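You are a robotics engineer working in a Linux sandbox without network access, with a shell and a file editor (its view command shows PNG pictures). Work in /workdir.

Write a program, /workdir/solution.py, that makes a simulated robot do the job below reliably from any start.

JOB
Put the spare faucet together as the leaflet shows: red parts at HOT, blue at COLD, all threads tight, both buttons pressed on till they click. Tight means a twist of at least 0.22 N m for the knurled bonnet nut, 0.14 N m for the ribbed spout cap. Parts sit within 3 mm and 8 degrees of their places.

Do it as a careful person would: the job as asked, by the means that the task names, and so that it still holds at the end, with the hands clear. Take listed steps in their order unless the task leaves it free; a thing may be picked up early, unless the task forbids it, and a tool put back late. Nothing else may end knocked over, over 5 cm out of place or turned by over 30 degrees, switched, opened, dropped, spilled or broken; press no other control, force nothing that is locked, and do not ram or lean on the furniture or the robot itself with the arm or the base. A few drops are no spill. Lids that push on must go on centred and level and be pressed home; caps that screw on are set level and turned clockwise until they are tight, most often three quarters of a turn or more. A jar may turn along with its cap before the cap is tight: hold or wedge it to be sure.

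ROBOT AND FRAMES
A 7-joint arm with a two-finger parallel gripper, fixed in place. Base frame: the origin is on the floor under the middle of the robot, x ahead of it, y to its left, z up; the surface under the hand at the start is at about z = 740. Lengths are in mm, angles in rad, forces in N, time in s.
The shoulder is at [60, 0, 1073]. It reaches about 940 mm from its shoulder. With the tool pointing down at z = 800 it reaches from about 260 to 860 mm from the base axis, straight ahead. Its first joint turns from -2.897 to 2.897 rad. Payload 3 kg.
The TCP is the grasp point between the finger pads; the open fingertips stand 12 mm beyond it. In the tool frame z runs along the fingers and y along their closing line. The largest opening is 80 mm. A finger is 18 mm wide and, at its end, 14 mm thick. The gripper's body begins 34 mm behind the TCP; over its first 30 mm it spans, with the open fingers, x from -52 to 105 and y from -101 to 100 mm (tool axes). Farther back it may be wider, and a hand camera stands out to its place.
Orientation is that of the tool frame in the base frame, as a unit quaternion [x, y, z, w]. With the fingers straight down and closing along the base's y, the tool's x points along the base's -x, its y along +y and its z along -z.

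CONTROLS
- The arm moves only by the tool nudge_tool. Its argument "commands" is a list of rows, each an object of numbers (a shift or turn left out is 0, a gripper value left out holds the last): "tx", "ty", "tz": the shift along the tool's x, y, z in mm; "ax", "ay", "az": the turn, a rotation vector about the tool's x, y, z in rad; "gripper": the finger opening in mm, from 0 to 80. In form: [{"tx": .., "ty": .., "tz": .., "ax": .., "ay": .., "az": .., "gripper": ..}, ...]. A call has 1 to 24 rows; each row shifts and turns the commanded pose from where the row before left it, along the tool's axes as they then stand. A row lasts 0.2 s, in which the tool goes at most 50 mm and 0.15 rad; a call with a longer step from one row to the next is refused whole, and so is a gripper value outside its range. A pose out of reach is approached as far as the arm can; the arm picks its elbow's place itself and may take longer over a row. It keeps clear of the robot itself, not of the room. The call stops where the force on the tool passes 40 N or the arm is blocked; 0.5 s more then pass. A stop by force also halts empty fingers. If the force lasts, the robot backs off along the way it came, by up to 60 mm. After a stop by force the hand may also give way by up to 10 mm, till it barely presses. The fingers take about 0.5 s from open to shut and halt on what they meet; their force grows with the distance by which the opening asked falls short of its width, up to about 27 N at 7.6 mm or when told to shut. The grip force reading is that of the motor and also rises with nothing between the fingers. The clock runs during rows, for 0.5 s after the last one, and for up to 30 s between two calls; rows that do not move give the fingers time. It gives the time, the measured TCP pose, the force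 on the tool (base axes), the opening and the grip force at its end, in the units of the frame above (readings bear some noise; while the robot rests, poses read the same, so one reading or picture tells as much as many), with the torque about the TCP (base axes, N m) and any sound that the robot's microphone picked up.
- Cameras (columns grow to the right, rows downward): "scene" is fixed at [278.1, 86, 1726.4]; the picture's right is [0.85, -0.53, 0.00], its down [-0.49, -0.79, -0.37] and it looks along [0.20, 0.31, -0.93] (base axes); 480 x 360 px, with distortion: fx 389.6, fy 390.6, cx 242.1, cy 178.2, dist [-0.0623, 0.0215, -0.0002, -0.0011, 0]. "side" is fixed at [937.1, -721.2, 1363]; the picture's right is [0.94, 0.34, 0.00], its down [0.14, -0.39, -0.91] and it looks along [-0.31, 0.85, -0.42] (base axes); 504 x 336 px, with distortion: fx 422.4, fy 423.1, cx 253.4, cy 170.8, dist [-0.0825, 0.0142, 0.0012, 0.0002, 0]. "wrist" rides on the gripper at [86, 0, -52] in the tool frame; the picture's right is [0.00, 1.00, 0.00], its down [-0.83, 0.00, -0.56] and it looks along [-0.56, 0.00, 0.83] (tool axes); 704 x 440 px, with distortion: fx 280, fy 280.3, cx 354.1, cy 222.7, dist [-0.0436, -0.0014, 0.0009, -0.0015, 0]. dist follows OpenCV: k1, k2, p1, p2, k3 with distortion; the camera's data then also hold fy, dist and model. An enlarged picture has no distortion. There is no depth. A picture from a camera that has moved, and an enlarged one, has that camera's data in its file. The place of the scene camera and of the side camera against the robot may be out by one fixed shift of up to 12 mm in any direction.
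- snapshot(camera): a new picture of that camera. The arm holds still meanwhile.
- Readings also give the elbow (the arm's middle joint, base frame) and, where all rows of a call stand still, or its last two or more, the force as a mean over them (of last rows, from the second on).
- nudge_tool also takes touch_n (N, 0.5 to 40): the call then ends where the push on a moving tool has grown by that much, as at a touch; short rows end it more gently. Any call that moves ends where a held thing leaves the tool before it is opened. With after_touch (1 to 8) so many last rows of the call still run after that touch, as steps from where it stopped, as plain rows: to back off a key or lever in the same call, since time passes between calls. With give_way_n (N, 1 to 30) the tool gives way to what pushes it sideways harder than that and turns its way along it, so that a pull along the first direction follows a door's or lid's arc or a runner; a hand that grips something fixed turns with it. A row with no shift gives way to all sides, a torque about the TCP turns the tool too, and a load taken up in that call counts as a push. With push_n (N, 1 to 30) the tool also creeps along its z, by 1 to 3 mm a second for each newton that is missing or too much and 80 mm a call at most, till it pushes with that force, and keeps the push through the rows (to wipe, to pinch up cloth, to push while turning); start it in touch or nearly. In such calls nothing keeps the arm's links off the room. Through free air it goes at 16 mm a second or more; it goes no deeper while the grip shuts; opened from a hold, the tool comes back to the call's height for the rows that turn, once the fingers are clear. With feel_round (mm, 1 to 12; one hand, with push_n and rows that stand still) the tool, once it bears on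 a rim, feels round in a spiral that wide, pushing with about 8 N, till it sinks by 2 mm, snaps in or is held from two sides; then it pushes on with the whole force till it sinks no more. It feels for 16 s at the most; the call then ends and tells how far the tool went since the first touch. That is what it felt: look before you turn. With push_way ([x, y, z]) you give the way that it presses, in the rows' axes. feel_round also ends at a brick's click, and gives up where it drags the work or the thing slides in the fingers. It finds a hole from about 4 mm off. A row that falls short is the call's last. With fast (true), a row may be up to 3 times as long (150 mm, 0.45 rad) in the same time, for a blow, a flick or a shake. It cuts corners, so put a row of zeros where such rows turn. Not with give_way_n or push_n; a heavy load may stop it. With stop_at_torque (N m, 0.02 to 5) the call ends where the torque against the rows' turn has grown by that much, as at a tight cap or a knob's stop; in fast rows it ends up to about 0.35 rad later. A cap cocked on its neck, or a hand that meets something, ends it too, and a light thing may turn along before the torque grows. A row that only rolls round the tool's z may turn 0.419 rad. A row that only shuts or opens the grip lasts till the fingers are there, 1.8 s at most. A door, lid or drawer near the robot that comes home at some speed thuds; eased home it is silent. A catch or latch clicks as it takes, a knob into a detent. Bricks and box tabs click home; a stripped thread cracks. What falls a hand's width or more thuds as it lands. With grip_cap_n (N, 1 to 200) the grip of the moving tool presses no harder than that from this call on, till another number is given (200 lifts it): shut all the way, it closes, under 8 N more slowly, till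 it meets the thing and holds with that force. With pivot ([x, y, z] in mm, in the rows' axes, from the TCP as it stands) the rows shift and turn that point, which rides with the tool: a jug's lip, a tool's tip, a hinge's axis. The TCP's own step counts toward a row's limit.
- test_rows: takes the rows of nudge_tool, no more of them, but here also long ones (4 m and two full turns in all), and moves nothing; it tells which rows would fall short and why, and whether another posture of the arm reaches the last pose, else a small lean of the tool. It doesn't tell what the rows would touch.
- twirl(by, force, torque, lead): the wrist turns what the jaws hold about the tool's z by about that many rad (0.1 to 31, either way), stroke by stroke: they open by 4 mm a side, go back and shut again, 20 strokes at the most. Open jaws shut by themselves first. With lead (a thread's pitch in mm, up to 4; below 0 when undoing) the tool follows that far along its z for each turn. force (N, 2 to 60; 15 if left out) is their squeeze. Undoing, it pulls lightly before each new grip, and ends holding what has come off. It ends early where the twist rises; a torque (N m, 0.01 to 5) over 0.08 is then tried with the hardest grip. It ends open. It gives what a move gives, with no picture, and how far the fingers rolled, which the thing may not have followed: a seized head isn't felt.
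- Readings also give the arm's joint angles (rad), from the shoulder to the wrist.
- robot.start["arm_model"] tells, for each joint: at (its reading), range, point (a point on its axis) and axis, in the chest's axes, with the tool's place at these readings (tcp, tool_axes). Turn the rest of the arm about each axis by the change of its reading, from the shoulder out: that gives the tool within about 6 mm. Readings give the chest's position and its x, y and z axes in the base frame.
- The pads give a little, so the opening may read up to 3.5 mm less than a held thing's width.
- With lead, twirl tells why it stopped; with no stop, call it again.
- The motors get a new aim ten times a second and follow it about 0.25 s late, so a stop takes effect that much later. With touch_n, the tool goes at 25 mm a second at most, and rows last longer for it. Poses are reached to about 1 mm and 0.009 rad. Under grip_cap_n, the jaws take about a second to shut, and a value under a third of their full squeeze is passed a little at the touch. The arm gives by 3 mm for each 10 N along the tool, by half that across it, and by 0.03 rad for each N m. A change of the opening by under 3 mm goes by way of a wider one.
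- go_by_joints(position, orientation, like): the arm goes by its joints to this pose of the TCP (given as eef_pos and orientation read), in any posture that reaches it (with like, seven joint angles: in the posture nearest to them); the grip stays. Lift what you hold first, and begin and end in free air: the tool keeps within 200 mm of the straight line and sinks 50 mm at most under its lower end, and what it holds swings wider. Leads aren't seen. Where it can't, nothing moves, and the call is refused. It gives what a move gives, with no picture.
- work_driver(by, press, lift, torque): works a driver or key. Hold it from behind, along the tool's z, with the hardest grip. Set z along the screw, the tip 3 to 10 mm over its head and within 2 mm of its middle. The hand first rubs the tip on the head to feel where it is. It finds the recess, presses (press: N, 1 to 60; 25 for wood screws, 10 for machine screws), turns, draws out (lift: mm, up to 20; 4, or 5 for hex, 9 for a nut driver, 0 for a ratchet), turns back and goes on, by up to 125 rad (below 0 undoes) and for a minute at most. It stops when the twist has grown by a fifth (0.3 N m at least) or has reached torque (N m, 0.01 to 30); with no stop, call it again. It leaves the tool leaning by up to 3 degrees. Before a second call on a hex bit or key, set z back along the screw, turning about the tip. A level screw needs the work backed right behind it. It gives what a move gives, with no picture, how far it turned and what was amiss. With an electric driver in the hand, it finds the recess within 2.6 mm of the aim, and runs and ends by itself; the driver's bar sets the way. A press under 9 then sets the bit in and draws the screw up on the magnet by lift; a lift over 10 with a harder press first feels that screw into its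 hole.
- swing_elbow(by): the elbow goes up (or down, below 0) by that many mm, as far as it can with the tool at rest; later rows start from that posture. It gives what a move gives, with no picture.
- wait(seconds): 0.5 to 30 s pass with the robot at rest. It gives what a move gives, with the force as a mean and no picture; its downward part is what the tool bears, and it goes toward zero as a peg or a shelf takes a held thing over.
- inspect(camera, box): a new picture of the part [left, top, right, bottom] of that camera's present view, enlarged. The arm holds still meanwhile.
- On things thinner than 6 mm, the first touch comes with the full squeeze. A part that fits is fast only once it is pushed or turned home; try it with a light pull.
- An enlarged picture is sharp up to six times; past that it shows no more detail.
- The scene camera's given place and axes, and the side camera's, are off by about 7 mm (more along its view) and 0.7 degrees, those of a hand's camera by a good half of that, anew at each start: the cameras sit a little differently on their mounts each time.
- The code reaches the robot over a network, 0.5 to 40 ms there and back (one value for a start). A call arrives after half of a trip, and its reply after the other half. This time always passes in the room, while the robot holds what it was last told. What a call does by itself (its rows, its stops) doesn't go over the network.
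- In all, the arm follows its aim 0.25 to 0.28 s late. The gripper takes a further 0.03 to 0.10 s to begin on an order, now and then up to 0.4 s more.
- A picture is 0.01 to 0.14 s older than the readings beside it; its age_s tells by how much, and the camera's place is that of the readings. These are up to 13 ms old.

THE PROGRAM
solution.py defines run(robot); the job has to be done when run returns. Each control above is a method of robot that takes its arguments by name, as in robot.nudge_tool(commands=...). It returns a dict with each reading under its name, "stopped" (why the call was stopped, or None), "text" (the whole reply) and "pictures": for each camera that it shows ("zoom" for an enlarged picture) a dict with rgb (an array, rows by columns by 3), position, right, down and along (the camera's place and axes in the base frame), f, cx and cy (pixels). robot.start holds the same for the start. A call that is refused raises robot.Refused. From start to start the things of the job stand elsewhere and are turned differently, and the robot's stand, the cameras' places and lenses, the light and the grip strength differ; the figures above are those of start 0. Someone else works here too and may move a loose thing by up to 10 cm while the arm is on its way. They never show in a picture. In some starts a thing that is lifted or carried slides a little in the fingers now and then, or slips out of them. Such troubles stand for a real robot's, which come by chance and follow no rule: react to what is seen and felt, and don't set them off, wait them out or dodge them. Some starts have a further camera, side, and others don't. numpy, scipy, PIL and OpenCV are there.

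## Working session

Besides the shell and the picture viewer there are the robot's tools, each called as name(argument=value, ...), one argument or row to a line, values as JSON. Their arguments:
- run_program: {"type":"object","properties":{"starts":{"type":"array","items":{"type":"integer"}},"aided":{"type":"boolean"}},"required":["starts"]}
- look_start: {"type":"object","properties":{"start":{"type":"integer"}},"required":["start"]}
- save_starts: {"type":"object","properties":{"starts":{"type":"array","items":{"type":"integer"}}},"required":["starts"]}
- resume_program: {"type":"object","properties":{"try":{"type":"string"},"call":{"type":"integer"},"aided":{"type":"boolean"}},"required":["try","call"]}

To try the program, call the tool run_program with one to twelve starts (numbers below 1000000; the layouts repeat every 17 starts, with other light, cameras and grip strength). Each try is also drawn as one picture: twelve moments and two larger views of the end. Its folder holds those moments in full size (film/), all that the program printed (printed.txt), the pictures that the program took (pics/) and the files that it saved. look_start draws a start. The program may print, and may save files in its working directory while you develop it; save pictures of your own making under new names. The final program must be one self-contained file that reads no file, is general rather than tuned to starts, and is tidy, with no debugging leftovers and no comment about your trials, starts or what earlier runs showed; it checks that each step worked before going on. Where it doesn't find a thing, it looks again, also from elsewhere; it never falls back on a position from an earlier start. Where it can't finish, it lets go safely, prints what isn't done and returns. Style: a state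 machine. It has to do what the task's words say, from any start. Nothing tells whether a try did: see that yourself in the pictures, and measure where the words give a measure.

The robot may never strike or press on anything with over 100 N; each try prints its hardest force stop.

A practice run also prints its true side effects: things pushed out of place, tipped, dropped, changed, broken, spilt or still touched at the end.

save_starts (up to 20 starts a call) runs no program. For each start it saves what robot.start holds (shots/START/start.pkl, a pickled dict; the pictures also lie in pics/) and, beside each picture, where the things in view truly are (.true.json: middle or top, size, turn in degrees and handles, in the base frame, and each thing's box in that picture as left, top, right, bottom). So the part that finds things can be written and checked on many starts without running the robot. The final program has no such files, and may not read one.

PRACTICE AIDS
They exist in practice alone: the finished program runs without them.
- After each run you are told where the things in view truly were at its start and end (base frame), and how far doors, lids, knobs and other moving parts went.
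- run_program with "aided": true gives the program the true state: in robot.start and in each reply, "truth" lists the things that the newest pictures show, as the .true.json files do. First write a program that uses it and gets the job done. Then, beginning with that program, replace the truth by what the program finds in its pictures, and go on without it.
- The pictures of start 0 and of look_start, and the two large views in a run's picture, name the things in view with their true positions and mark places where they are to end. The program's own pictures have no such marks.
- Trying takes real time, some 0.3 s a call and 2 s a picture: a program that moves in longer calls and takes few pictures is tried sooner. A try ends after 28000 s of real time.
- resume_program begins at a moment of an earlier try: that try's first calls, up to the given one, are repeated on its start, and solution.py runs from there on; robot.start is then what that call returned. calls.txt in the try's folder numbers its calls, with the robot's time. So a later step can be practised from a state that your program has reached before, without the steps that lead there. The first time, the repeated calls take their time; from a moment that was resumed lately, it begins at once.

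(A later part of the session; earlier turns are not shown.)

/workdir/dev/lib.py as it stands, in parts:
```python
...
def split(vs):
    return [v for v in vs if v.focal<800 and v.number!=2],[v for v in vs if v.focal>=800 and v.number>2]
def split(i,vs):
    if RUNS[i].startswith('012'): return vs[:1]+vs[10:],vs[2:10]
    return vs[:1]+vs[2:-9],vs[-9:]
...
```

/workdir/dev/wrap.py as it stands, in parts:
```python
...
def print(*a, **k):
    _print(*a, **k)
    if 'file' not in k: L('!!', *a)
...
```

run_program(
  starts=[3400,3401,3402,3403,3404,3405],
)

```text
start 3400: the program ran to its end; ended at 1221 s after 770 calls; force stops 0; side effects: none; picture: runs/033_start3400/film.png
truly, at the start (base frame, mm): rubber seat middle [662.0, 539.0, 745.0], turned 119.0 degrees; red cartridge middle [667.0, 271.0, 763.0], turned -68.0 degrees; chrome bell middle [486.0, 315.0, 757.0], turned 82.0 degrees; acrylic knob middle [682.0, 363.0, 751.0], turned 72.0 degrees; rubber seat middle [404.0, 124.0, 745.0], turned -82.0 degrees; blue cartridge middle [569.0, 501.0, 763.0], turned -129.0 degrees; chrome bell middle [683.0, 105.0, 757.0], turned -69.0 degrees; acrylic knob middle [528.0, -3.0, 751.0], turned 104.0 degrees; brass diverter middle [622.0, 71.0, 755.0], turned -9.0 degrees; nylon ring middle [385.0, 450.0, 744.0], turned 7.0 degrees; swing spout middle [453.0, 225.0, 761.0], turned -79.0 degrees; knurled bonnet nut middle [487.0, 489.0, 747.0], turned 132.0 degrees; red button middle [472.0, 381.0, 747.0], turned 127.0 degrees; knurled bonnet nut middle [541.0, 73.0, 747.0], turned 3.0 degrees; blue button middle [393.0, 74.0, 747.0], turned -173.0 degrees; ribbed spout cap middle [416.0, 520.0, 751.0], turned 48.0 degrees
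truly, at the end (base frame, mm): rubber seat middle [610.0, 154.0, 789.0], turned 92.0 degrees; red cartridge middle [610.0, 357.0, 817.0], turned -90.0 degrees; chrome bell middle [609.0, 154.0, 801.0], turned 62.0 degrees; acrylic knob middle [610.0, 154.0, 829.0], turned 89.0 degrees; rubber seat middle [610.0, 357.0, 789.0], turned -64.0 degrees; blue cartridge middle [610.0, 154.0, 817.0], turned 180.0 degrees; chrome bell middle [610.0, 357.0, 801.0], turned -40.0 degrees; acrylic knob middle [610.0, 357.0, 829.0], turned -179.0 degrees; brass diverter middle [610.0, 255.0, 823.0], turned 6.0 degrees; nylon ring middle [610.0, 255.0, 789.0], turned -23.0 degrees; swing spout middle [536.0, 253.0, 824.0], turned -89.0 degrees; knurled bonnet nut middle [610.0, 154.0, 806.0], turned 92.0 degrees; red button middle [610.0, 357.0, 842.0], turned 104.0 degrees; knurled bonnet nut middle [610.0, 357.0, 806.0], turned 22.0 degrees; blue button middle [610.0, 154.0, 842.0], turned -173.0 degrees; ribbed spout cap middle [610.0, 255.0, 836.0], turned 19.0 degrees
GRASP: the bonnet nut has slipped out of the fingers
GRASP: a move fell short (stopped in row 4: the held thing left the tool; the commanded pose is now the measured one)
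CARRY: a move fell short (stopped in row 7: the held thing left the tool; the commanded pose is now the measured one)
CHECK: the red button is not on its post
The faucet is put together.

start 3401: the program ran to its end; ended at 1313 s after 840 calls; force stops 0; side effects: none; picture: runs/033_start3401/film.png
truly, at the start (base frame, mm): rubber seat middle [383.0, 785.0, 745.0], turned 51.0 degrees; red cartridge middle [225.0, 303.0, 763.0], turned 123.0 degrees; chrome bell middle [276.0, 690.0, 757.0], turned -103.0 degrees; acrylic knob middle [152.0, 509.0, 751.0], turned 26.0 degrees; rubber seat middle [473.0, 293.0, 745.0], turned 30.0 degrees; blue cartridge middle [37.0, 508.0, 763.0], turned -77.0 degrees; chrome bell middle [548.0, 418.0, 757.0], turned -96.0 degrees; acrylic knob middle [245.0, 514.0, 751.0], turned 144.0 degrees; brass diverter middle [132.0, 565.0, 755.0], turned -150.0 degrees; nylon ring middle [336.0, 465.0, 744.0], turned 46.0 degrees; swing spout middle [279.0, 459.0, 759.0], turned -148.0 degrees; knurled bonnet nut middle [216.0, 626.0, 747.0], turned 4.0 degrees; red button middle [90.0, 424.0, 747.0], turned -49.0 degrees; knurled bonnet nut middle [449.0, 191.0, 747.0], turned 24.0 degrees; blue button middle [383.0, 377.0, 747.0], turned -48.0 degrees; ribbed spout cap middle [370.0, 677.0, 751.0], turned -57.0 degrees
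truly, at the end (base frame, mm): rubber seat middle [465.0, 469.0, 789.0], turned 137.0 degrees; red cartridge middle [321.0, 613.0, 817.0], turned 135.0 degrees; chrome bell middle [464.0, 469.0, 801.0], turned -133.0 degrees; acrylic knob middle [321.0, 612.0, 829.0], turned 45.0 degrees; rubber seat middle [321.0, 613.0, 789.0], turned 60.0 degrees; blue cartridge middle [464.0, 469.0, 817.0], turned -134.0 degrees; chrome bell middle [321.0, 613.0, 801.0], turned -64.0 degrees; acrylic knob middle [465.0, 469.0, 829.0], turned 136.0 degrees; brass diverter middle [392.0, 541.0, 823.0], turned 179.0 degrees; nylon ring middle [393.0, 541.0, 789.0], turned 31.0 degrees; swing spout middle [340.0, 489.0, 824.0], turned -45.0 degrees; knurled bonnet nut middle [321.0, 613.0, 806.0], turned -19.0 degrees; red button middle [321.0, 613.0, 842.0], turned -64.0 degrees; knurled bonnet nut middle [464.0, 469.0, 806.0], turned 26.0 degrees; blue button middle [464.0, 469.0, 841.0], turned -48.0 degrees; ribbed spout cap middle [392.0, 541.0, 836.0], turned -56.0 degrees
The faucet is put together.

start 3402: the program ran to its end; ended at 1074 s after 742 calls; force stops 1, the hardest at 40 N; side effects: none; picture: runs/033_start3402/film.png
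truly, at the start (base frame, mm): rubber seat middle [286.0, 323.0, 745.0], turned 61.0 degrees; red cartridge middle [480.0, 3.0, 763.0], turned -1.0 degrees; chrome bell middle [730.0, 579.0, 757.0], turned 117.0 degrees; acrylic knob middle [483.0, 580.0, 751.0], turned 58.0 degrees; rubber seat middle [684.0, 208.0, 745.0], turned 107.0 degrees; blue cartridge middle [673.0, 410.0, 763.0], turned 20.0 degrees; chrome bell middle [527.0, 61.0, 757.0], turned -74.0 degrees; acrylic knob middle [327.0, 16.0, 751.0], turned 28.0 degrees; brass diverter middle [293.0, 251.0, 755.0], turned -15.0 degrees; nylon ring middle [315.0, 549.0, 744.0], turned -67.0 degrees; swing spout middle [343.0, 482.0, 761.0], turned -98.0 degrees; knurled bonnet nut middle [291.0, 198.0, 747.0], turned 70.0 degrees; red button middle [651.0, 549.0, 747.0], turned -77.0 degrees; knurled bonnet nut middle [434.0, 224.0, 747.0], turned -139.0 degrees; blue button middle [463.0, 113.0, 747.0], turned 172.0 degrees; ribbed spout cap middle [378.0, 154.0, 751.0], turned 175.0 degrees
truly, at the end (base frame, mm): rubber seat middle [560.0, 203.0, 789.0], turned 29.0 degrees; red cartridge middle [560.0, 407.0, 817.0], turned 88.0 degrees; chrome bell middle [560.0, 204.0, 801.0], turned 178.0 degrees; acrylic knob middle [560.0, 407.0, 829.0], turned -1.0 degrees; rubber seat middle [560.0, 407.0, 789.0], turned 122.0 degrees; blue cartridge middle [560.0, 203.0, 817.0], turned -4.0 degrees; chrome bell middle [559.0, 407.0, 801.0], turned -44.0 degrees; acrylic knob middle [560.0, 203.0, 829.0], turned 89.0 degrees; brass diverter middle [560.0, 305.0, 823.0], turned -31.0 degrees; nylon ring middle [560.0, 305.0, 789.0], turned -77.0 degrees; swing spout middle [486.0, 305.0, 824.0],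 turned -90.0 degrees; knurled bonnet nut middle [560.0, 204.0, 806.0], turned 45.0 degrees; red button middle [560.0, 407.0, 841.0], turned -78.0 degrees; knurled bonnet nut middle [560.0, 407.0, 806.0], turned -138.0 degrees; blue button middle [560.0, 203.0, 841.0], turned 172.0 degrees; ribbed spout cap middle [560.0, 305.0, 836.0], turned 177.0 degrees
GRASP: a move fell short (stopped in row 4: the held thing left the tool; the commanded pose is now the measured one)
The faucet is put together.

start 3403: the program ran to its end; ended at 1156 s after 739 calls; force stops 1, the hardest at 40 N; side effects: none; picture: runs/033_start3403/film.png
truly, at the start (base frame, mm): rubber seat middle [573.0, -27.0, 745.0], turned -180.0 degrees; red cartridge middle [297.0, -313.0, 763.0], turned 169.0 degrees; chrome bell middle [690.0, -213.0, 757.0], turned 34.0 degrees; acrylic knob middle [777.0, -123.0, 751.0], turned 65.0 degrees; rubber seat middle [315.0, -401.0, 745.0], turned -48.0 degrees; blue cartridge middle [596.0, 130.0, 763.0], turned 172.0 degrees; chrome bell middle [488.0, -417.0, 757.0], turned 114.0 degrees; acrylic knob middle [351.0, -212.0, 751.0], turned 34.0 degrees; brass diverter middle [751.0, -17.0, 755.0], turned -139.0 degrees; nylon ring middle [484.0, -164.0, 744.0], turned 18.0 degrees; swing spout middle [458.0, 28.0, 761.0], turned 111.0 degrees; knurled bonnet nut middle [330.0, -92.0, 747.0], turned -105.0 degrees; red button middle [715.0, -48.0, 747.0], turned 42.0 degrees; knurled bonnet nut middle [508.0, -77.0, 747.0], turned -133.0 degrees; blue button middle [433.0, -246.0, 747.0], turned -45.0 degrees; ribbed spout cap middle [617.0, -70.0, 751.0], turned -29.0 degrees
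truly, at the end (base frame, mm): rubber seat middle [504.0, -288.0, 789.0], turned 153.0 degrees; red cartridge middle [648.0, -144.0, 817.0], turned -134.0 degrees; chrome bell middle [648.0, -143.0, 801.0], turned 32.0 degrees; acrylic knob middle [504.0, -288.0, 829.0], turned 49.0 degrees; rubber seat middle [648.0, -144.0, 789.0], turned -3.0 degrees; blue cartridge middle [504.0, -288.0, 817.0], turned 51.0 degrees; chrome bell middle [504.0, -287.0, 801.0], turned 129.0 degrees; acrylic knob middle [648.0, -145.0, 829.0], turned 46.0 degrees; brass diverter middle [576.0, -216.0, 823.0], turned -153.0 degrees; nylon ring middle [577.0, -215.0, 789.0], turned 3.0 degrees; swing spout middle [525.0, -163.0, 824.0], turned -135.0 degrees; knurled bonnet nut middle [648.0, -144.0, 806.0], turned -120.0 degrees; red button middle [648.0, -144.0, 842.0], turned 27.0 degrees; knurled bonnet nut middle [504.0, -288.0, 806.0], turned -170.0 degrees; blue button middle [504.0, -288.0, 841.0], turned -45.0 degrees; ribbed spout cap middle [576.0, -216.0, 836.0], turned -44.0 degrees
GRASP: the blue cartridge has slipped out of the fingers
The faucet is put together.

start 3404: the program ran to its end; ended at 1067 s after 685 calls; force stops 1, the hardest at 40 N; side effects: none; picture: runs/033_start3404/film.png
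truly, at the start (base frame, mm): rubber seat middle [372.0, 33.0, 745.0], turned 28.0 degrees; red cartridge middle [552.0, -222.0, 763.0], turned -31.0 degrees; chrome bell middle [732.0, 72.0, 757.0], turned -52.0 degrees; acrylic knob middle [690.0, 337.0, 751.0], turned 18.0 degrees; rubber seat middle [521.0, 88.0, 745.0], turned -157.0 degrees; blue cartridge middle [388.0, 111.0, 763.0], turned -12.0 degrees; chrome bell middle [711.0, -77.0, 757.0], turned -58.0 degrees; acrylic knob middle [550.0, -75.0, 751.0], turned -43.0 degrees; brass diverter middle [571.0, 102.0, 755.0], turned -86.0 degrees; nylon ring middle [616.0, -147.0, 744.0], turned -48.0 degrees; swing spout middle [498.0, 272.0, 761.0], turned 103.0 degrees; knurled bonnet nut middle [385.0, 363.0, 747.0], turned -23.0 degrees; red button middle [473.0, 346.0, 747.0], turned -132.0 degrees; knurled bonnet nut middle [365.0, -37.0, 747.0], turned -137.0 degrees; blue button middle [411.0, -128.0, 747.0], turned 48.0 degrees; ribbed spout cap middle [546.0, 38.0, 751.0], turned -5.0 degrees
truly, at the end (base frame, mm): rubber seat middle [660.0, 4.0, 789.0], turned 29.0 degrees; red cartridge middle [660.0, 207.0, 817.0], turned 0.0 degrees; chrome bell middle [660.0, 207.0, 801.0], turned -36.0 degrees; acrylic knob middle [660.0, 3.0, 829.0], turned -1.0 degrees; rubber seat middle [660.0, 207.0, 789.0], turned -143.0 degrees; blue cartridge middle [660.0, 4.0, 817.0], turned 0.0 degrees; chrome bell middle [660.0, 3.0, 801.0], turned -57.0 degrees; acrylic knob middle [659.0, 207.0, 829.0], turned 0.0 degrees; brass diverter middle [660.0, 105.0, 823.0], turned -86.0 degrees; nylon ring middle [660.0, 105.0, 789.0], turned -33.0 degrees; swing spout middle [586.0, 105.0, 824.0], turned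 -90.0 degrees; knurled bonnet nut middle [660.0, 4.0, 806.0], turned -130.0 degrees; red button middle [660.0, 207.0, 841.0], turned -147.0 degrees; knurled bonnet nut middle [660.0, 207.0, 806.0], turned -118.0 degrees; blue button middle [660.0, 4.0, 841.0], turned 63.0 degrees; ribbed spout cap middle [660.0, 105.0, 836.0], turned -5.0 degrees
The faucet is put together.

start 3405: the program ran to its end; ended at 1068 s after 721 calls; force stops 1, the hardest at 40 N; side effects: none; picture: runs/033_start3405/film.png
truly, at the start (base frame, mm): rubber seat middle [453.0, 414.0, 745.0], turned 84.0 degrees; red cartridge middle [319.0, 32.0, 763.0], turned 175.0 degrees; chrome bell middle [630.0, 441.0, 757.0], turned -86.0 degrees; acrylic knob middle [528.0, 261.0, 751.0], turned 130.0 degrees; rubber seat middle [355.0, 237.0, 745.0], turned -26.0 degrees; blue cartridge middle [349.0, 539.0, 763.0], turned 25.0 degrees; chrome bell middle [706.0, -6.0, 757.0], turned -38.0 degrees; acrylic knob middle [557.0, -33.0, 751.0], turned 126.0 degrees; brass diverter middle [550.0, 86.0, 755.0], turned 25.0 degrees; nylon ring middle [706.0, 348.0, 744.0], turned 90.0 degrees; swing spout middle [700.0, 169.0, 761.0], turned -6.0 degrees; knurled bonnet nut middle [487.0, 464.0, 747.0], turned -77.0 degrees; red button middle [375.0, 421.0, 747.0], turned -97.0 degrees; knurled bonnet nut middle [493.0, 129.0, 747.0], turned -43.0 degrees; blue button middle [467.0, 42.0, 747.0], turned -151.0 degrees; ribbed spout cap middle [469.0, 343.0, 751.0], turned 177.0 degrees
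truly, at the end (base frame, mm): rubber seat middle [610.0, 153.0, 789.0], turned 62.0 degrees; red cartridge middle [610.0, 357.0, 817.0], turned -177.0 degrees; chrome bell middle [609.0, 357.0, 801.0], turned -85.0 degrees; acrylic knob middle [610.0, 357.0, 829.0], turned 90.0 degrees; rubber seat middle [610.0, 357.0, 789.0], turned -25.0 degrees; blue cartridge middle [610.0, 154.0, 817.0], turned -2.0 degrees; chrome bell middle [609.0, 153.0, 801.0], turned -23.0 degrees; acrylic knob middle [610.0, 154.0, 829.0], turned 177.0 degrees; brass diverter middle [610.0, 255.0, 823.0], turned 44.0 degrees; nylon ring middle [610.0, 255.0, 789.0], turned 90.0 degrees; swing spout middle [536.0, 255.0, 824.0], turned -90.0 degrees; knurled bonnet nut middle [610.0, 357.0, 806.0], turned -98.0 degrees; red button middle [610.0, 357.0, 841.0], turned -111.0 degrees; knurled bonnet nut middle [610.0, 153.0, 806.0], turned -53.0 degrees; blue button middle [610.0, 154.0, 841.0], turned -134.0 degrees; ribbed spout cap middle [610.0, 255.0, 836.0], turned 125.0 degrees
The faucet is put together.
```

```bash
cd /workdir; ls runs/033_start3404; for s in 3402 3403 3404 3405; do echo == $s; grep -n -i "force" runs/033_start$s/calls.txt | cut -c1-250 | head -5; done; head -5 runs/033_start3404/calls.txt | cut -c1-300
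```

```text
calls.txt
film
film.png
pics
printed.txt
solution.py
== 3402
== 3403
== 3404
== 3405
1 0.8 s nudge_tool
2 0.8 s snapshot
3 2.0 s snapshot
4 5.5 s nudge_tool
5 5.6 s snapshot
```

View /workdir/runs/033_start3400/film.png

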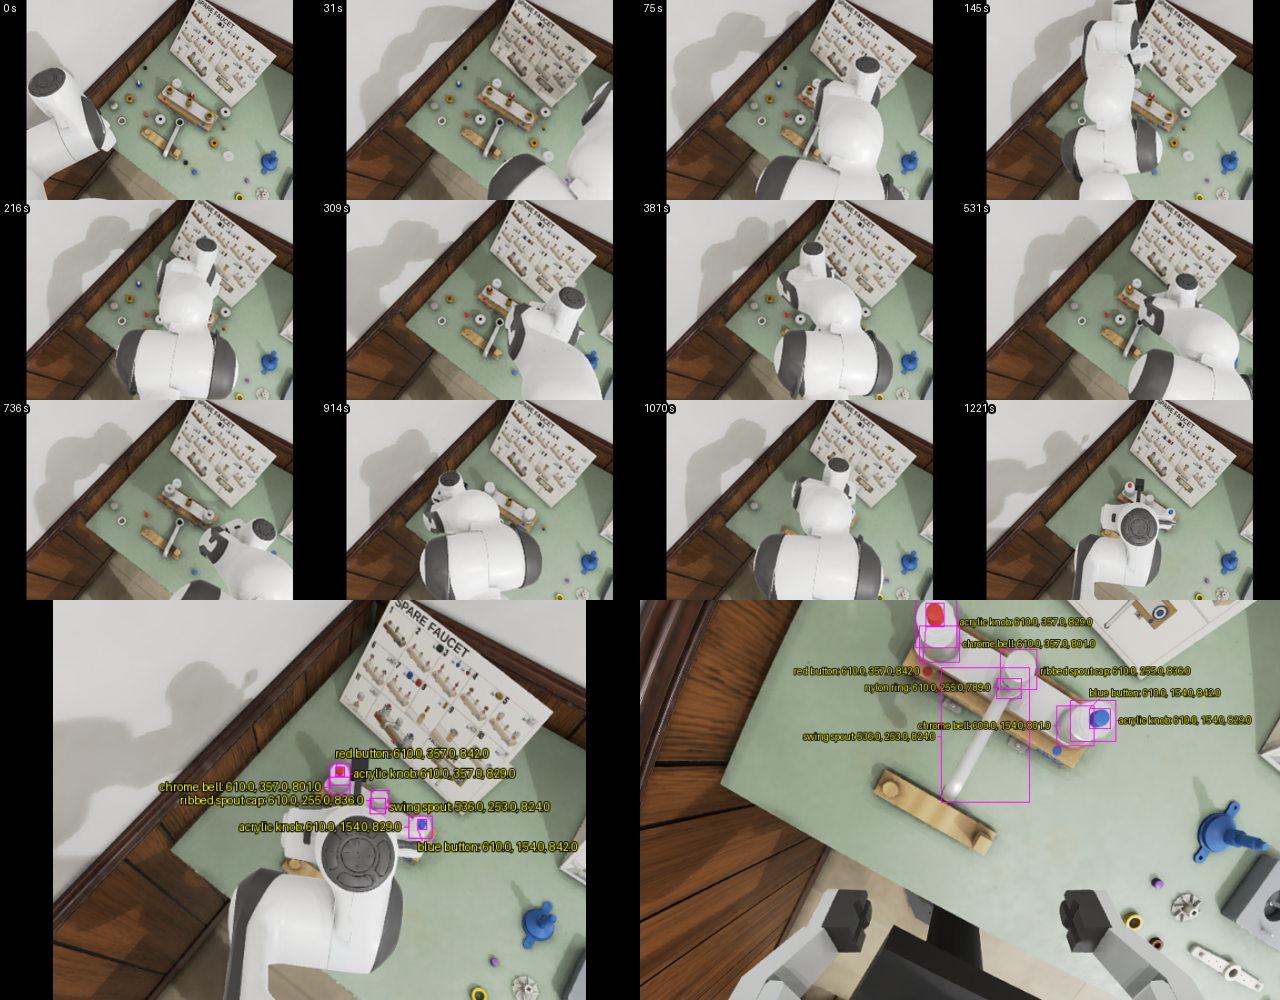

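```bash
cd /workdir && for f in runs/03[012]_*/log.txt; do grep -n -B4 -A2 -i "passed\|over 40\|force on\|by force" $f | cut -c1-260 | sed "s|^|$(basename $(dirname $f)) |"; done | head -70
```

```text
030_start101 112-  => held [-0.56 -0.02 18.28] [ 0.01  0.   -1.  ] 31.4 
030_start101 113-INSERT rubber seat call80
030_start101 114-    t123 n2  p[560.7, 406.9, 827.1] e[ 0.42 -0.11 -0.63] j3 0.3 w[-0.3  0.7 -2.3] yaw3.15 lean0.00 F[0.6, 0.0, -0.2] Mz0.0 g16.1/33.3  
030_start101 115-    t124 n1  p[560.6, 406.9, 827.3] e[ 0.32 -0.11 -0.43] j3 0.3 w[-0.3  0.7 -2.3] yaw3.15 lean0.00 F[0.0, 0.2, -0.1] Mz0.01 g16.1/34.3  
030_start101 116:    t125 n7 {'touch_n': 6} p[560.7, 406.9, 818.2] e[ 0.42 -0.11  7.27] j3 0.3 w[-0.3  0.7 -2.3] yaw3.15 lean0.00 F[-0.1, 0.2, 1.0] Mz-0.04 g16.1/33.8  stopped in row 7: the force on the tool changed by as much as was aske
030_start101 117-    t126 n1  p[560.7, 406.8, 818.2] e[ 0.  -0.1  0. ] j3 0.3 w[-0.3  0.7 -2.3] yaw3.15 lean0.00 F[0.4, -0.8, -0.8] Mz0.01 g24.9/0.0  
030_start101 118-    t128 n4  p[559.9, 406.5, 863.8] e[-0.62 -0.31  0.6 ] j3 0.3 w[-0.3  0.8 -2.3] yaw3.15 lean0.00 F[-0.2, 0.1, -0.3] Mz-0.04 g24.9/0.0  
030_start101 --
030_start101 159-  => held [ 2.42 -0.07 17.27] [-0.28 -0.   -0.96] 31.4 
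030_start101 160-INSERT rubber seat call109
030_start101 161-    t172 n2  p[558.1, 201.1, 826.3] e[-0.77 -0.57 -0.41] j3 0.0 w[ 0.7  0.2 -1.3] yaw1.04 lean0.28 F[0.3, -0.6, 1.1] Mz0.02 g16.0/34.0  
030_start101 162-    t172 n1  p[559.1, 201.4, 826.3] e[ 0.23 -0.27 -0.41] j3 0.0 w[ 0.7  0.2 -1.3] yaw1.05 lean0.28 F[0.1, -0.8, 0.1] Mz-0.02 g16.0/33.8  
030_start101 163:    t174 n7 {'touch_n': 6} p[558.6, 201.7, 821.5] e[-0.27  0.03 11.59] j3 0.0 w[ 0.7  0.2 -1.3] yaw1.05 lean0.28 F[-0.9, 0.2, 0.9] Mz0.02 g16.0/33.4  stopped in row 4: the force on the tool changed by as much as was aske
030_start101 164:    t175 n3 {'push_n': 8, 'feel_round': 3} p[558.3, 201.3, 820.5] e[-0.3 -0.4 -1. ] j3 0.0 w[ 0.7  0.2 -1.3] yaw1.05 lean0.28 F[-0.5, -0.1, 0.0] Mz-0.01 g16.0/34.5  stopped in row 3: the force on the tool passed its limit at 40 N (the 
030_start101 165:    t176 n7 {'touch_n': 6} p[558.3, 201.3, 820.5] e[ 0.    0.   17.09] j3 0.0 w[ 0.7  0.2 -1.3] yaw1.05 lean0.28 F[0.1, -1.2, -0.4] Mz-0.05 g16.0/34.3  stopped in row 2: the force on the tool changed by as much as was aske
030_start101 166-    t177 n4  p[558.5, 201.1, 851.4] e[ 0.2  -0.2  -1.31] j3 -0.0 w[ 0.6  0.3 -1.2] yaw1.05 lean0.28 F[0.9, 0.0, -0.8] Mz0.0 g16.0/33.5  
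030_start101 167-!! INSERT: the rubber seat did not go on
030_start101 --
030_start101 171-  pic 43 by look_at
030_start101 172-  inhand [0. 0. 0.] [0. 0. 0.] 0.81 -> 0.81
030_start101 173-    t180 n8  p[516.2, 93.7, 823.7] e[ 0.21 -0.22 -0.77] j3 0.0 w[ 0.6  0.5 -2.2] yaw1.83 lean0.29 F[-0.3, -0.3, 0.4] Mz-0.02 g16.0/33.7  
030_start101 174-    t182 n4  p[511.4, 112.5, 771.6] e[ 0.45 -0.34 -0.66] j3 0.1 w[ 0.7  0.4 -2.3] yaw1.83 lean0.28 F[0.0, -0.7, 0.4] Mz0.02 g16.0/34.4  
030_start101 175:    t184 n8 {'touch_n': 3} p[510.6, 113.3, 757.5] e[-0.35  0.46  0.24] j3 0.1 w[ 0.7  0.4 -2.3] yaw1.83 lean0.29 F[-0.6, 0.3, 0.7] Mz0.0 g16.0/33.9  stopped in row 8: the force on the tool changed by as much as was aske
030_start101 176-    t185 n1  p[510.7, 113.2, 757.6] e[ 0.1 -0.1  0.1] j3 0.1 w[ 0.7  0.4 -2.3] yaw1.84 lean0.28 F[0.0, 0.2, 0.3] Mz-0.01 g25.1/0.1  
030_start101 177-    t187 n6  p[516.2, 93.5, 825.1] e[ 0.69 -0.69  0.44] j3 0.0 w[ 0.6  0.5 -2.2] yaw1.84 lean0.28 F[0.1, 0.6, 0.7] Mz0.04 g25.1/0.1  
030_start101 --
030_start101 229-  inhand [ 0.14  0.02 -0.44] [ 0.    0.02 -0.  ] 0.63 -> 0.83
030_start101 230-  => held [-0.43  0.04 17.57] [-0.01  0.   -1.  ] 31.4 
030_start101 231-INSERT rubber seat call146
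030_start101 232-    t221 n2  p[560.8, 203.7, 827.3] e[ 0.1  -0.43  0.29] j3 0.4 w[-0.4  0.5 -3. ] yaw3.67 lean0.00 F[0.4, 0.2, -0.6] Mz-0.03 g15.7/33.5  
030_start101 233:    t222 n7 {'touch_n': 6} p[560.9, 204.0, 821.7] e[ 0.2  -0.13 11.49] j3 0.4 w[-0.4  0.5 -3. ] yaw3.67 lean0.00 F[-0.4, 0.1, 0.5] Mz-0.01 g15.7/33.9  stopped in row 4: the force on the tool changed by as much as was aske
030_start101 234-    t230 n3 {'push_n': 8, 'feel_round': 3} p[559.9, 203.0, 818.3] e[-1.  -1.  -3.4] j3 0.4 w[-0.4  0.5 -3. ] yaw3.68 lean0.01 F[-0.7, 0.5, -0.5] Mz-0.02 g15.7/34.1  stopped in row 3: it sank and bears again, or is held from two sides; 
030_start101 235-    t231 n1  p[559.8, 203.1, 818.3] e[-0.1  0.1  0. ] j3 0.4 w[-0.4  0.5 -3. ] yaw3.68 lean0.01 F[-0.2, -0.1, -0.3] Mz0.03 g24.9/0.1  
030_start101 --
030_start101 319-  => held [-0.01 -0.08 27.85] [-0.01  0.   -1.  ] 27 
030_start101 320-INSERT blue cartridge call201
030_start101 321-    t310 n2  p[559.2, 204.3, 838.1] e[-0.71  0.41  0.81] j3 -0.3 w[0.2 0.5 0.5] yaw-0.26 lean0.01 F[-0.4, -0.3, -0.7] Mz0.01 g11.6/34.0  
030_start101 322-    t310 n1  p[559.9, 203.5, 837.9] e[-0.01 -0.39  0.61] j3 -0.3 w[0.2 0.5 0.5] yaw-0.26 lean0.01 F[0.3, 0.7, -0.7] Mz0.0 g11.6/33.7  
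030_start101 323:    t312 n7 {'touch_n': 6} p[560.1, 204.4, 832.2] e[ 0.19  0.51 12.01] j3 -0.3 w[0.2 0.5 0.5] yaw-0.26 lean0.01 F[-0.3, -1.0, 1.0] Mz-0.03 g11.6/33.2  stopped in row 4: the force on the tool changed by as much as was aske
030_start101 324-    t314 n3 {'push_n': 8, 'feel_round': 3} p[559.9, 204.2, 822.0] e[ -0.2  -0.2 -10.2] j3 -0.3 w[0.3 0.5 0.5] yaw-0.27 lean0.01 F[0.1, 0.2, 0.0] Mz-0.04 g11.6/34.1  stopped in row 3: it sank and bears again, or is held from two sides; 
030_start101 325-    t315 n1  p[559.8, 204.2, 822.0] e[-0.1  0.   0. ] j3 -0.3 w[0.3 0.5 0.5] yaw-0.27 lean0.01 F[-0.4, 0.0, -0.2] Mz0.01 g21.1/0.1  
030_start101 --
030_start101 400-  => held [-0.   -0.03 14.99] [-0.01  0.   -1.  ] 49.6 
030_start101 401-INSERT bonnet nut call243
030_start101 402-    t394 n2  p[560.0, 406.7, 859.3] e[ 0.27 -0.16 -0.83] j3 -0.3 w[ 0.3  0.7 -0.6] yaw1.06 lean0.01 F[0.7, -0.4, -0.7] Mz-0.01 g35.4/33.7  
030_start101 403-    t395 n1  p[560.0, 406.7, 859.6] e[ 0.27 -0.16 -0.53] j3 -0.3 w[ 0.3  0.8 -0.6] yaw1.06 lean0.01 F[-0.5, -0.6, -0.7] Mz-0.04 g35.4/34.3  
030_start101 404:    t399 n18 {'touch_n': 6} p[559.9, 406.7, 819.0] e[ 0.17 -0.16  2.87] j3 -0.3 w[ 0.3  0.7 -0.6] yaw1.06 lean0.01 F[-0.7, 0.1, 0.1] Mz0.0 g35.4/34.3  stopped in row 18: the force on the tool changed by as much as was ask
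030_start101 405-    t400 n1  p[559.2, 407.8, 819.0] e[-0.7  1.1  0. ] j3 -0.3 w[ 0.3  0.7 -0.6] yaw1.06 lean0.01 F[-0.7, 0.3, 0.3] Mz0.0 g44.1/0.1  
030_start101 406-    t401 n4  p[559.8, 406.8, 863.8] e[-0.17  0.58 -0.2 ] j3 -0.3 w[ 0.3  0.8 -0.5] yaw1.06 lean0.01 F[0.7, -0.4, 0.2] Mz-0.02 g44.1/0.0  
030_start101 --
030_start101 536-  inhand [0. 0. 0.] [0. 0. 0.] 0.92 -> 0.92
030_start101 537-  => held [-0.04  0.04 14.38] [ 0.01 -0.   -1.  ] 49.6 
030_start101 538-INSERT bonnet nut call336
030_start101 539-    t549 n2  p[560.1, 203.8, 859.5] e[-0.17  0.06 -0.03] j3 -0.4 w[0.2 0.6 0.5] yaw-0.26 lean0.01 F[-0.3, -0.1, -0.7] Mz0.0 g34.9/33.5  
030_start101 540:    t554 n18 {'touch_n': 6} p[559.8, 203.8, 818.1] e[-0.47  0.06  2.57] j3 -0.3 w[0.3 0.5 0.4] yaw-0.26 lean0.00 F[-0.4, 0.2, -0.3] Mz0.02 g34.9/33.4  stopped in row 18: the force on the tool changed by as much as was ask
030_start101 541-    t555 n1  p[559.9, 203.7, 818.1] e[ 0.1 -0.1  0. ] j3 -0.3 w[0.3 0.5 0.4] yaw-0.26 lean0.01 F[-0.2, -0.3, 0.3] Mz0.02 g43.9/0.0  
030_start101 542-    t556 n4  p[560.0, 203.3, 862.6] e[ 0.01 -0.57 -0.5 ] j3 -0.4 w[0.2 0.6 0.5] yaw-0.26 lean0.01 F[-0.4, -0.5, 0.0] Mz0.01 g43.9/0.0  
030_start101 --
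030_start101 801-  => part red button [560.15 406.97 835.64] yaw-29.9 tilt0.0 h95.5 score 0.80 TRUE d[ 0.15 -0.03  0.39] {'size': [18.0, 18.0, 14.0], 'yaw': -99.0, 'tilt': 0, 'foot_top_z': [835.0, 849.0]}
030_start101 802-PRESS red button call511
030_start101 803-    t830 n2  p[559.8, 406.5, 895.2] e[-0.01 -0.48  0.1 ] j3 0.1 w[-0.   0.8 -0.8] yaw1.53 lean0.00 F[0.2, -0.2, -0.3] Mz-0.01 g0.2/26.7  
030_start101 804-    t831 n3  p[560.1, 406.6, 867.0] e[ 0.29 -0.38 -0.1 ] j3 0.1 w[-0.1  0.7 -0.8] yaw1.53 lean0.00 F[-1.1, 0.0, 0.2] Mz0.03 g0.2/26.4  
030_start101 805:    t835 n22 {'touch_n': 25} p[560.0, 407.7, 861.7] e[ 0.19  0.72 22.1 ] j3 0.0 w[-0.   0.7 -0.8] yaw1.53 lean0.00 F[0.0, -0.7, 3.6] Mz0.0 g0.2/27.2  stopped in row 16: the force on the tool changed by as much as was ask
030_start101 806-    t836 n4  p[560.2, 406.3, 895.3] e[ 0.39 -0.68  0.2 ] j3 0.1 w[-0.   0.8 -0.8] yaw1.53 lean0.01 F[0.1, -0.2, 0.7] Mz-0.01 g0.2/25.6  
030_start101 807-    t837 n1  p[560.1, 406.3, 895.2] e[ 0.29 -0.68  0.1 ] j3 0.1 w[-0.   0.8 -0.8] yaw1.53 lean0.01 F[0.0, -0.4, -0.3] Mz-0.01 g40.0/0.0  
030_start101 --
030_start101 887-    t898 n2  p[559.8, 203.9, 862.2] e[-0.33  0.12 -0.72] j3 -0.2 w[0.1 0.6 0.8] yaw-0.52 lean0.00 F[-0.8, 0.3, -0.3] Mz0.0 g17.2/34.5  
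030_start101 888-    t899 n1  p[559.7, 203.9, 862.3] e[-0.43  0.12 -0.62] j3 -0.2 w[0.1 0.6 0.8] yaw-0.52 lean0.00 F[-0.8, 0.7, 0.1] Mz-0.04 g17.2/33.8  
030_start101 889-    t899 n1  p[559.6, 203.8, 863.4] e[-0.53  0.02  0.48] j3 -0.2 w[0.1 0.6 0.8] yaw-0.52 lean0.00 F[0.4, 0.0, -0.3] Mz-0.01 g17.2/33.8  
030_start101 890-    t900 n1  p[560.5, 204.5, 863.2] e[0.37 0.72 0.28] j3 -0.2 w[0.2 0.6 0.8] yaw-0.51 lean0.01 F[0.2, -0.1, 0.3] Mz0.01 g17.2/34.3  
```

```bash
cd /workdir && python3 - <<'E'
import glob,re
for f in sorted(glob.glob('runs/03[012]_*/log.txt')):
    L=open(f).read().split('\n'); st=''
    for i,l in enumerate(L):
        if re.match(r'[A-Z]',l): st=l
        if 'limit at 40' in l:
            s=lambda l: re.sub(r'j3.*?lean','lean',l).strip()[:125]
            print(f.split('/')[1], st); print('   ',s(L[i-1])); print('   ',s(l))
E
```

```text
030_start101 INSERT rubber seat call109
    t174 n7 {'touch_n': 6} p[558.6, 201.7, 821.5] e[-0.27  0.03 11.59] lean0.28 F[-0.9, 0.2, 0.9] Mz0.02 g16.0/33.4  stopped in r
    t175 n3 {'push_n': 8, 'feel_round': 3} p[558.3, 201.3, 820.5] e[-0.3 -0.4 -1. ] lean0.28 F[-0.5, -0.1, 0.0] Mz-0.01 g16.0/34.
030_start103 INSERT rubber seat call108
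    t186 n7 {'touch_n': 6} p[320.8, 613.6, 822.1] e[-0.15  0.56 11.68] lean0.01 F[0.3, 0.4, 0.1] Mz0.0 g16.3/30.7  stopped in row
    t187 n3 {'push_n': 8, 'feel_round': 3} p[320.0, 612.5, 818.3] e[-0.8 -1.1 -3.8] lean0.01 F[1.1, -1.1, -0.5] Mz0.01 g16.3/31.2
031_start105 INSERT rubber seat call107
    t173 n7 {'touch_n': 6} p[504.7, -289.1, 821.5] e[ 0.18 -0.85 11.68] lean0.00 F[-0.9, 0.6, 1.4] Mz0.02 g15.8/35.3  stopped in 
    t176 n3 {'push_n': 8, 'feel_round': 3} p[504.0, -287.6, 818.4] e[-0.7  1.5 -3.1] lean0.00 F[-2.1, 0.3, 3.0] Mz0.03 g15.8/36.7
032_start104 INSERT rubber seat call111
    t166 n2  p[560.6, 203.0, 828.8] e[0.3 0.  0.4] lean0.00 F[0.0, 0.1, 0.0] Mz-0.01 g15.8/29.0
    t167 n7 {'touch_n': 6} p[559.8, 202.9, 818.3] e[-0.5 -0.1  6.7] lean0.01 F[-0.5, -0.3, 0.5] Mz-0.01 g15.8/28.6  stopped in ro
032_start111 INSERT diverter call618
    t978 n1  p[610.1, 154.5, 868.8] e[ 0.51 -0.76  0.91] lean0.00 F[0.0, 0.6, -0.6] Mz0.0 g10.8/24.2
    t981 n12 {'touch_n': 6} p[609.4, 155.1, 844.4] e[-0.19 -0.16  5.01] lean0.00 F[1.3, -0.2, 0.3] Mz0.05 g10.9/23.6  stopped in 
032_start117 INSERT rubber seat call119
    t194 n7 {'touch_n': 6} p[709.0, 51.0, 822.4] e[ 0.2  -0.12 12.07] lean0.29 F[0.0, -0.5, 0.7] Mz0.01 g15.8/39.0  stopped in ro
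    t196 n3 {'push_n': 8, 'feel_round': 3} p[707.9, 50.6, 820.5] e[-1.1 -0.4 -1.9] lean0.29 F[-0.9, 0.8, 2.3] Mz-0.04 g15.8/39.1 
```

run_program(
  starts=[3406,3407,3408,3409,3410,3411],
)

```text
start 3406: the program ran to its end; ended at 1142 s after 736 calls; force stops 0; side effects: none; picture: runs/034_start3406/film.png
truly, at the start (base frame, mm): rubber seat middle [434.0, -522.0, 745.0], turned -133.0 degrees; red cartridge middle [262.0, -560.0, 763.0], turned -160.0 degrees; chrome bell middle [509.0, -701.0, 757.0], turned -17.0 degrees; acrylic knob middle [367.0, -394.0, 751.0], turned 89.0 degrees; rubber seat middle [29.0, -530.0, 745.0], turned 74.0 degrees; blue cartridge middle [492.0, -400.0, 763.0], turned 0.0 degrees; chrome bell middle [227.0, -740.0, 757.0], turned -84.0 degrees; acrylic knob middle [5.0, -612.0, 751.0], turned -17.0 degrees; brass diverter middle [180.0, -520.0, 755.0], turned -65.0 degrees; nylon ring middle [74.0, -388.0, 744.0], turned 165.0 degrees; swing spout middle [389.0, -598.0, 761.0], turned -110.0 degrees; knurled bonnet nut middle [529.0, -604.0, 747.0], turned -168.0 degrees; red button middle [540.0, -443.0, 747.0], turned -8.0 degrees; knurled bonnet nut middle [228.0, -397.0, 747.0], turned 123.0 degrees; blue button middle [16.0, -763.0, 747.0], turned -76.0 degrees; ribbed spout cap middle [451.0, -458.0, 751.0], turned -124.0 degrees
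truly, at the end (base frame, mm): rubber seat middle [356.0, -660.0, 789.0], turned -150.0 degrees; red cartridge middle [357.0, -660.0, 817.0], turned -169.0 degrees; chrome bell middle [153.0, -660.0, 801.0], turned -46.0 degrees; acrylic knob middle [153.0, -659.0, 829.0], turned 89.0 degrees; rubber seat middle [153.0, -660.0, 789.0], turned 105.0 degrees; blue cartridge middle [153.0, -660.0, 817.0], turned -1.0 degrees; chrome bell middle [356.0, -660.0, 801.0], turned -69.0 degrees; acrylic knob middle [357.0, -660.0, 829.0], turned 12.0 degrees; brass diverter middle [255.0, -660.0, 823.0], turned -66.0 degrees; nylon ring middle [255.0, -660.0, 789.0], turned 150.0 degrees; swing spout middle [255.0, -586.0, 824.0], turned 180.0 degrees; knurled bonnet nut middle [153.0, -660.0, 806.0], turned 153.0 degrees; red button middle [357.0, -660.0, 841.0], turned -42.0 degrees; knurled bonnet nut middle [357.0, -660.0, 806.0], turned 114.0 degrees; blue button middle [153.0, -660.0, 841.0], turned -60.0 degrees; ribbed spout cap middle [255.0, -660.0, 836.0], turned -154.0 degrees
CARRY: a move fell short (stopped in row 14: the held thing left the tool; the commanded pose is now the measured one)
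The faucet is put together.

start 3407: the program ran to its end; ended at 941 s after 623 calls; force stops 0; side effects: none; picture: runs/034_start3407/film.png
truly, at the start (base frame, mm): rubber seat middle [177.0, 699.0, 745.0], turned -62.0 degrees; red cartridge middle [206.0, 380.0, 763.0], turned 58.0 degrees; chrome bell middle [139.0, 782.0, 757.0], turned -128.0 degrees; acrylic knob middle [253.0, 573.0, 751.0], turned -49.0 degrees; rubber seat middle [418.0, 439.0, 745.0], turned 52.0 degrees; blue cartridge middle [-19.0, 630.0, 763.0], turned 35.0 degrees; chrome bell middle [500.0, 411.0, 757.0], turned 28.0 degrees; acrylic knob middle [548.0, 518.0, 751.0], turned 177.0 degrees; brass diverter middle [335.0, 473.0, 755.0], turned -93.0 degrees; nylon ring middle [55.0, 592.0, 744.0], turned 163.0 degrees; swing spout middle [234.0, 493.0, 783.0], turned 47.0 degrees; knurled bonnet nut middle [137.0, 474.0, 747.0], turned -125.0 degrees; red button middle [115.0, 555.0, 747.0], turned -136.0 degrees; knurled bonnet nut middle [497.0, 575.0, 747.0], turned 88.0 degrees; blue button middle [371.0, 405.0, 747.0], turned -124.0 degrees; ribbed spout cap middle [460.0, 635.0, 751.0], turned 65.0 degrees
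truly, at the end (base frame, mm): rubber seat middle [250.0, 754.0, 789.0], turned -65.0 degrees; red cartridge middle [250.0, 754.0, 817.0], turned 42.0 degrees; chrome bell middle [394.0, 611.0, 801.0], turned -157.0 degrees; acrylic knob middle [394.0, 611.0, 829.0], turned -43.0 degrees; rubber seat middle [393.0, 610.0, 789.0], turned 67.0 degrees; blue cartridge middle [394.0, 611.0, 817.0], turned -43.0 degrees; chrome bell middle [250.0, 755.0, 801.0], turned 58.0 degrees; acrylic knob middle [250.0, 754.0, 829.0], turned -138.0 degrees; brass diverter middle [322.0, 682.0, 823.0], turned -76.0 degrees; nylon ring middle [321.0, 682.0, 789.0], turned 117.0 degrees; swing spout middle [269.0, 631.0, 824.0], turned -46.0 degrees; knurled bonnet nut middle [394.0, 611.0, 806.0], turned -152.0 degrees; red button middle [250.0, 754.0, 842.0], turned -151.0 degrees; knurled bonnet nut middle [250.0, 754.0, 806.0], turned 107.0 degrees; blue button middle [394.0, 610.0, 842.0], turned -109.0 degrees; ribbed spout cap middle [322.0, 682.0, 836.0], turned 80.0 degrees
The faucet is put together.

start 3408: the program ran to its end; ended at 1174 s after 762 calls; force stops 1, the hardest at 40 N; side effects: none; picture: runs/034_start3408/film.png
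truly, at the start (base frame, mm): rubber seat middle [422.0, 410.0, 745.0], turned -89.0 degrees; red cartridge middle [543.0, 41.0, 763.0], turned -104.0 degrees; chrome bell middle [778.0, 234.0, 757.0], turned 174.0 degrees; acrylic knob middle [593.0, 305.0, 751.0], turned 62.0 degrees; rubber seat middle [591.0, 385.0, 745.0], turned -105.0 degrees; blue cartridge middle [798.0, 374.0, 763.0], turned -27.0 degrees; chrome bell middle [608.0, 19.0, 757.0], turned -55.0 degrees; acrylic knob middle [521.0, 98.0, 751.0], turned -101.0 degrees; brass diverter middle [596.0, 245.0, 755.0], turned 49.0 degrees; nylon ring middle [415.0, 473.0, 744.0], turned 37.0 degrees; swing spout middle [432.0, 302.0, 761.0], turned 166.0 degrees; knurled bonnet nut middle [599.0, 457.0, 747.0], turned 82.0 degrees; red button middle [545.0, 405.0, 747.0], turned 8.0 degrees; knurled bonnet nut middle [794.0, 169.0, 747.0], turned -116.0 degrees; blue button middle [421.0, 59.0, 747.0], turned -3.0 degrees; ribbed spout cap middle [797.0, 297.0, 751.0], turned 83.0 degrees
truly, at the end (base frame, mm): rubber seat middle [710.0, 357.0, 789.0], turned -104.0 degrees; red cartridge middle [710.0, 357.0, 817.0], turned -91.0 degrees; chrome bell middle [710.0, 357.0, 801.0], turned -171.0 degrees; acrylic knob middle [710.0, 154.0, 829.0], turned 83.0 degrees; rubber seat middle [710.0, 154.0, 789.0], turned -134.0 degrees; blue cartridge middle [710.0, 154.0, 817.0], turned -96.0 degrees; chrome bell middle [711.0, 154.0, 801.0], turned -42.0 degrees; acrylic knob middle [710.0, 357.0, 829.0], turned -92.0 degrees; brass diverter middle [710.0, 255.0, 823.0], turned 46.0 degrees; nylon ring middle [710.0, 255.0, 789.0], turned 8.0 degrees; swing spout middle [636.0, 255.0, 824.0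], turned -90.0 degrees; knurled bonnet nut middle [710.0, 154.0, 806.0], turned 45.0 degrees; red button middle [710.0, 357.0, 841.0], turned -4.0 degrees; knurled bonnet nut middle [710.0, 357.0, 806.0], turned -109.0 degrees; blue button middle [710.0, 154.0, 841.0], turned -4.0 degrees; ribbed spout cap middle [710.0, 255.0, 836.0], turned 82.0 degrees
GRASP: the acrylic knob has slipped out of the fingers
GRASP: the red button has slipped out of the fingers
The faucet is put together.

start 3409: the program ran to its end; ended at 1066 s after 712 calls; force stops 0; side effects: none; picture: runs/034_start3409/film.png
truly, at the start (base frame, mm): rubber seat middle [371.0, 284.0, 745.0], turned 98.0 degrees; red cartridge middle [523.0, -1.0, 763.0], turned 118.0 degrees; chrome bell middle [529.0, 426.0, 757.0], turned 86.0 degrees; acrylic knob middle [487.0, 333.0, 751.0], turned 116.0 degrees; rubber seat middle [670.0, 123.0, 745.0], turned 44.0 degrees; blue cartridge middle [695.0, 422.0, 763.0], turned 103.0 degrees; chrome bell middle [668.0, -140.0, 757.0], turned 96.0 degrees; acrylic knob middle [714.0, -66.0, 751.0], turned -20.0 degrees; brass diverter middle [522.0, 188.0, 755.0], turned -152.0 degrees; nylon ring middle [351.0, 150.0, 744.0], turned -153.0 degrees; swing spout middle [328.0, 215.0, 762.0], turned -16.0 degrees; knurled bonnet nut middle [705.0, 180.0, 747.0], turned -65.0 degrees; red button middle [345.0, 387.0, 747.0], turned 168.0 degrees; knurled bonnet nut middle [708.0, 38.0, 747.0], turned 93.0 degrees; blue button middle [413.0, -96.0, 747.0], turned -106.0 degrees; ribbed spout cap middle [430.0, -17.0, 751.0], turned 172.0 degrees
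truly, at the end (base frame, mm): rubber seat middle [610.0, 54.0, 789.0], turned 66.0 degrees; red cartridge middle [610.0, 257.0, 817.0], turned -180.0 degrees; chrome bell middle [611.0, 53.0, 801.0], turned 57.0 degrees; acrylic knob middle [610.0, 54.0, 829.0], turned 91.0 degrees; rubber seat middle [609.0, 257.0, 789.0], turned 59.0 degrees; blue cartridge middle [610.0, 53.0, 817.0], turned 90.0 degrees; chrome bell middle [609.0, 257.0, 801.0], turned 140.0 degrees; acrylic knob middle [609.0, 256.0, 829.0], turned 0.0 degrees; brass diverter middle [610.0, 155.0, 823.0], turned -155.0 degrees; nylon ring middle [610.0, 156.0, 789.0], turned -169.0 degrees; swing spout middle [536.0, 155.0, 824.0], turned -90.0 degrees; knurled bonnet nut middle [610.0, 257.0, 806.0], turned -62.0 degrees; red button middle [610.0, 257.0, 841.0], turned 138.0 degrees; knurled bonnet nut middle [610.0, 54.0, 806.0], turned 82.0 degrees; blue button middle [610.0, 53.0, 842.0], turned -90.0 degrees; ribbed spout cap middle [610.0, 155.0, 836.0], turned -172.0 degrees
The faucet is put together.

start 3410: the program ran to its end; ended at 1026 s after 686 calls; force stops 2, the hardest at 40 N; side effects: none; picture: runs/034_start3410/film.png
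truly, at the start (base frame, mm): rubber seat middle [453.0, 534.0, 745.0], turned -19.0 degrees; red cartridge middle [407.0, 344.0, 763.0], turned 34.0 degrees; chrome bell middle [234.0, 678.0, 757.0], turned -158.0 degrees; acrylic knob middle [66.0, 372.0, 751.0], turned -69.0 degrees; rubber seat middle [166.0, 291.0, 745.0], turned -49.0 degrees; blue cartridge middle [6.0, 487.0, 763.0], turned -41.0 degrees; chrome bell middle [640.0, 364.0, 757.0], turned -135.0 degrees; acrylic knob middle [207.0, 245.0, 751.0], turned 38.0 degrees; brass diverter middle [363.0, 306.0, 755.0], turned 98.0 degrees; nylon ring middle [548.0, 399.0, 744.0], turned 11.0 degrees; swing spout middle [218.0, 376.0, 761.0], turned 125.0 degrees; knurled bonnet nut middle [138.0, 549.0, 747.0], turned 142.0 degrees; red button middle [190.0, 494.0, 747.0], turned 107.0 degrees; knurled bonnet nut middle [333.0, 202.0, 747.0], turned -85.0 degrees; blue button middle [477.0, 286.0, 747.0], turned 179.0 degrees; ribbed spout cap middle [82.0, 518.0, 751.0], turned 32.0 degrees
truly, at the end (base frame, mm): rubber seat middle [285.0, 577.0, 789.0], turned -8.0 degrees; red cartridge middle [285.0, 577.0, 817.0], turned 45.0 degrees; chrome bell middle [286.0, 577.0, 801.0], turned -173.0 degrees; acrylic knob middle [285.0, 577.0, 829.0], turned -46.0 degrees; rubber seat middle [429.0, 434.0, 789.0], turned -65.0 degrees; blue cartridge middle [429.0, 434.0, 817.0], turned -47.0 degrees; chrome bell middle [429.0, 433.0, 801.0], turned -119.0 degrees; acrylic knob middle [429.0, 434.0, 829.0], turned 41.0 degrees; brass diverter middle [357.0, 506.0, 823.0], turned 113.0 degrees; nylon ring middle [357.0, 506.0, 789.0], turned 53.0 degrees; swing spout middle [305.0, 454.0, 824.0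], turned -45.0 degrees; knurled bonnet nut middle [285.0, 577.0, 806.0], turned 119.0 degrees; red button middle [285.0, 577.0, 841.0], turned 107.0 degrees; knurled bonnet nut middle [429.0, 434.0, 806.0], turned -77.0 degrees; blue button middle [429.0, 434.0, 841.0], turned -166.0 degrees; ribbed spout cap middle [357.0, 506.0, 836.0], turned 3.0 degrees
The faucet is put together.

start 3411: the program ran to its end; ended at 1392 s after 872 calls; force stops 0; side effects: none; picture: runs/034_start3411/film.png
truly, at the start (base frame, mm): rubber seat middle [71.0, 617.0, 745.0], turned -55.0 degrees; red cartridge middle [243.0, 364.0, 763.0], turned 149.0 degrees; chrome bell middle [313.0, 826.0, 757.0], turned 31.0 degrees; acrylic knob middle [214.0, 780.0, 751.0], turned -176.0 degrees; rubber seat middle [604.0, 381.0, 745.0], turned 26.0 degrees; blue cartridge middle [46.0, 572.0, 763.0], turned 75.0 degrees; chrome bell middle [424.0, 215.0, 757.0], turned -67.0 degrees; acrylic knob middle [525.0, 457.0, 751.0], turned 4.0 degrees; brass diverter middle [427.0, 409.0, 755.0], turned -85.0 degrees; nylon ring middle [171.0, 457.0, 744.0], turned -140.0 degrees; swing spout middle [168.0, 595.0, 754.0], turned -157.0 degrees; knurled bonnet nut middle [451.0, 694.0, 747.0], turned 106.0 degrees; red button middle [98.0, 651.0, 747.0], turned 103.0 degrees; knurled bonnet nut middle [309.0, 408.0, 747.0], turned -93.0 degrees; blue button middle [639.0, 449.0, 747.0], turned 137.0 degrees; ribbed spout cap middle [505.0, 345.0, 751.0], turned 142.0 degrees
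truly, at the end (base frame, mm): red cartridge middle [320.0, 684.0, 817.0], turned 133.0 degrees; chrome bell middle [465.0, 540.0, 801.0], turned 122.0 degrees; acrylic knob middle [321.0, 684.0, 829.0], turned 132.0 degrees; rubber seat middle [464.0, 540.0, 789.0], turned 44.0 degrees; blue cartridge middle [464.0, 540.0, 817.0], turned 49.0 degrees; chrome bell middle [320.0, 684.0, 801.0], turned -36.0 degrees; acrylic knob middle [464.0, 540.0, 829.0], turned 49.0 degrees; brass diverter middle [393.0, 612.0, 823.0], turned -69.0 degrees; nylon ring middle [393.0, 612.0, 789.0], turned -171.0 degrees; swing spout middle [340.0, 560.0, 824.0], turned -45.0 degrees; knurled bonnet nut middle [321.0, 683.0, 806.0], turned 107.0 degrees; red button middle [320.0, 684.0, 842.0], turned 88.0 degrees; knurled bonnet nut middle [464.0, 540.0, 806.0], turned -104.0 degrees; blue button middle [464.0, 540.0, 841.0], turned 153.0 degrees; ribbed spout cap middle [392.0, 612.0, 836.0], turned 174.0 degrees; wooden spout rest middle [268.0, 539.0, 760.0], turned 46.0 degrees
The faucet is put together.
```

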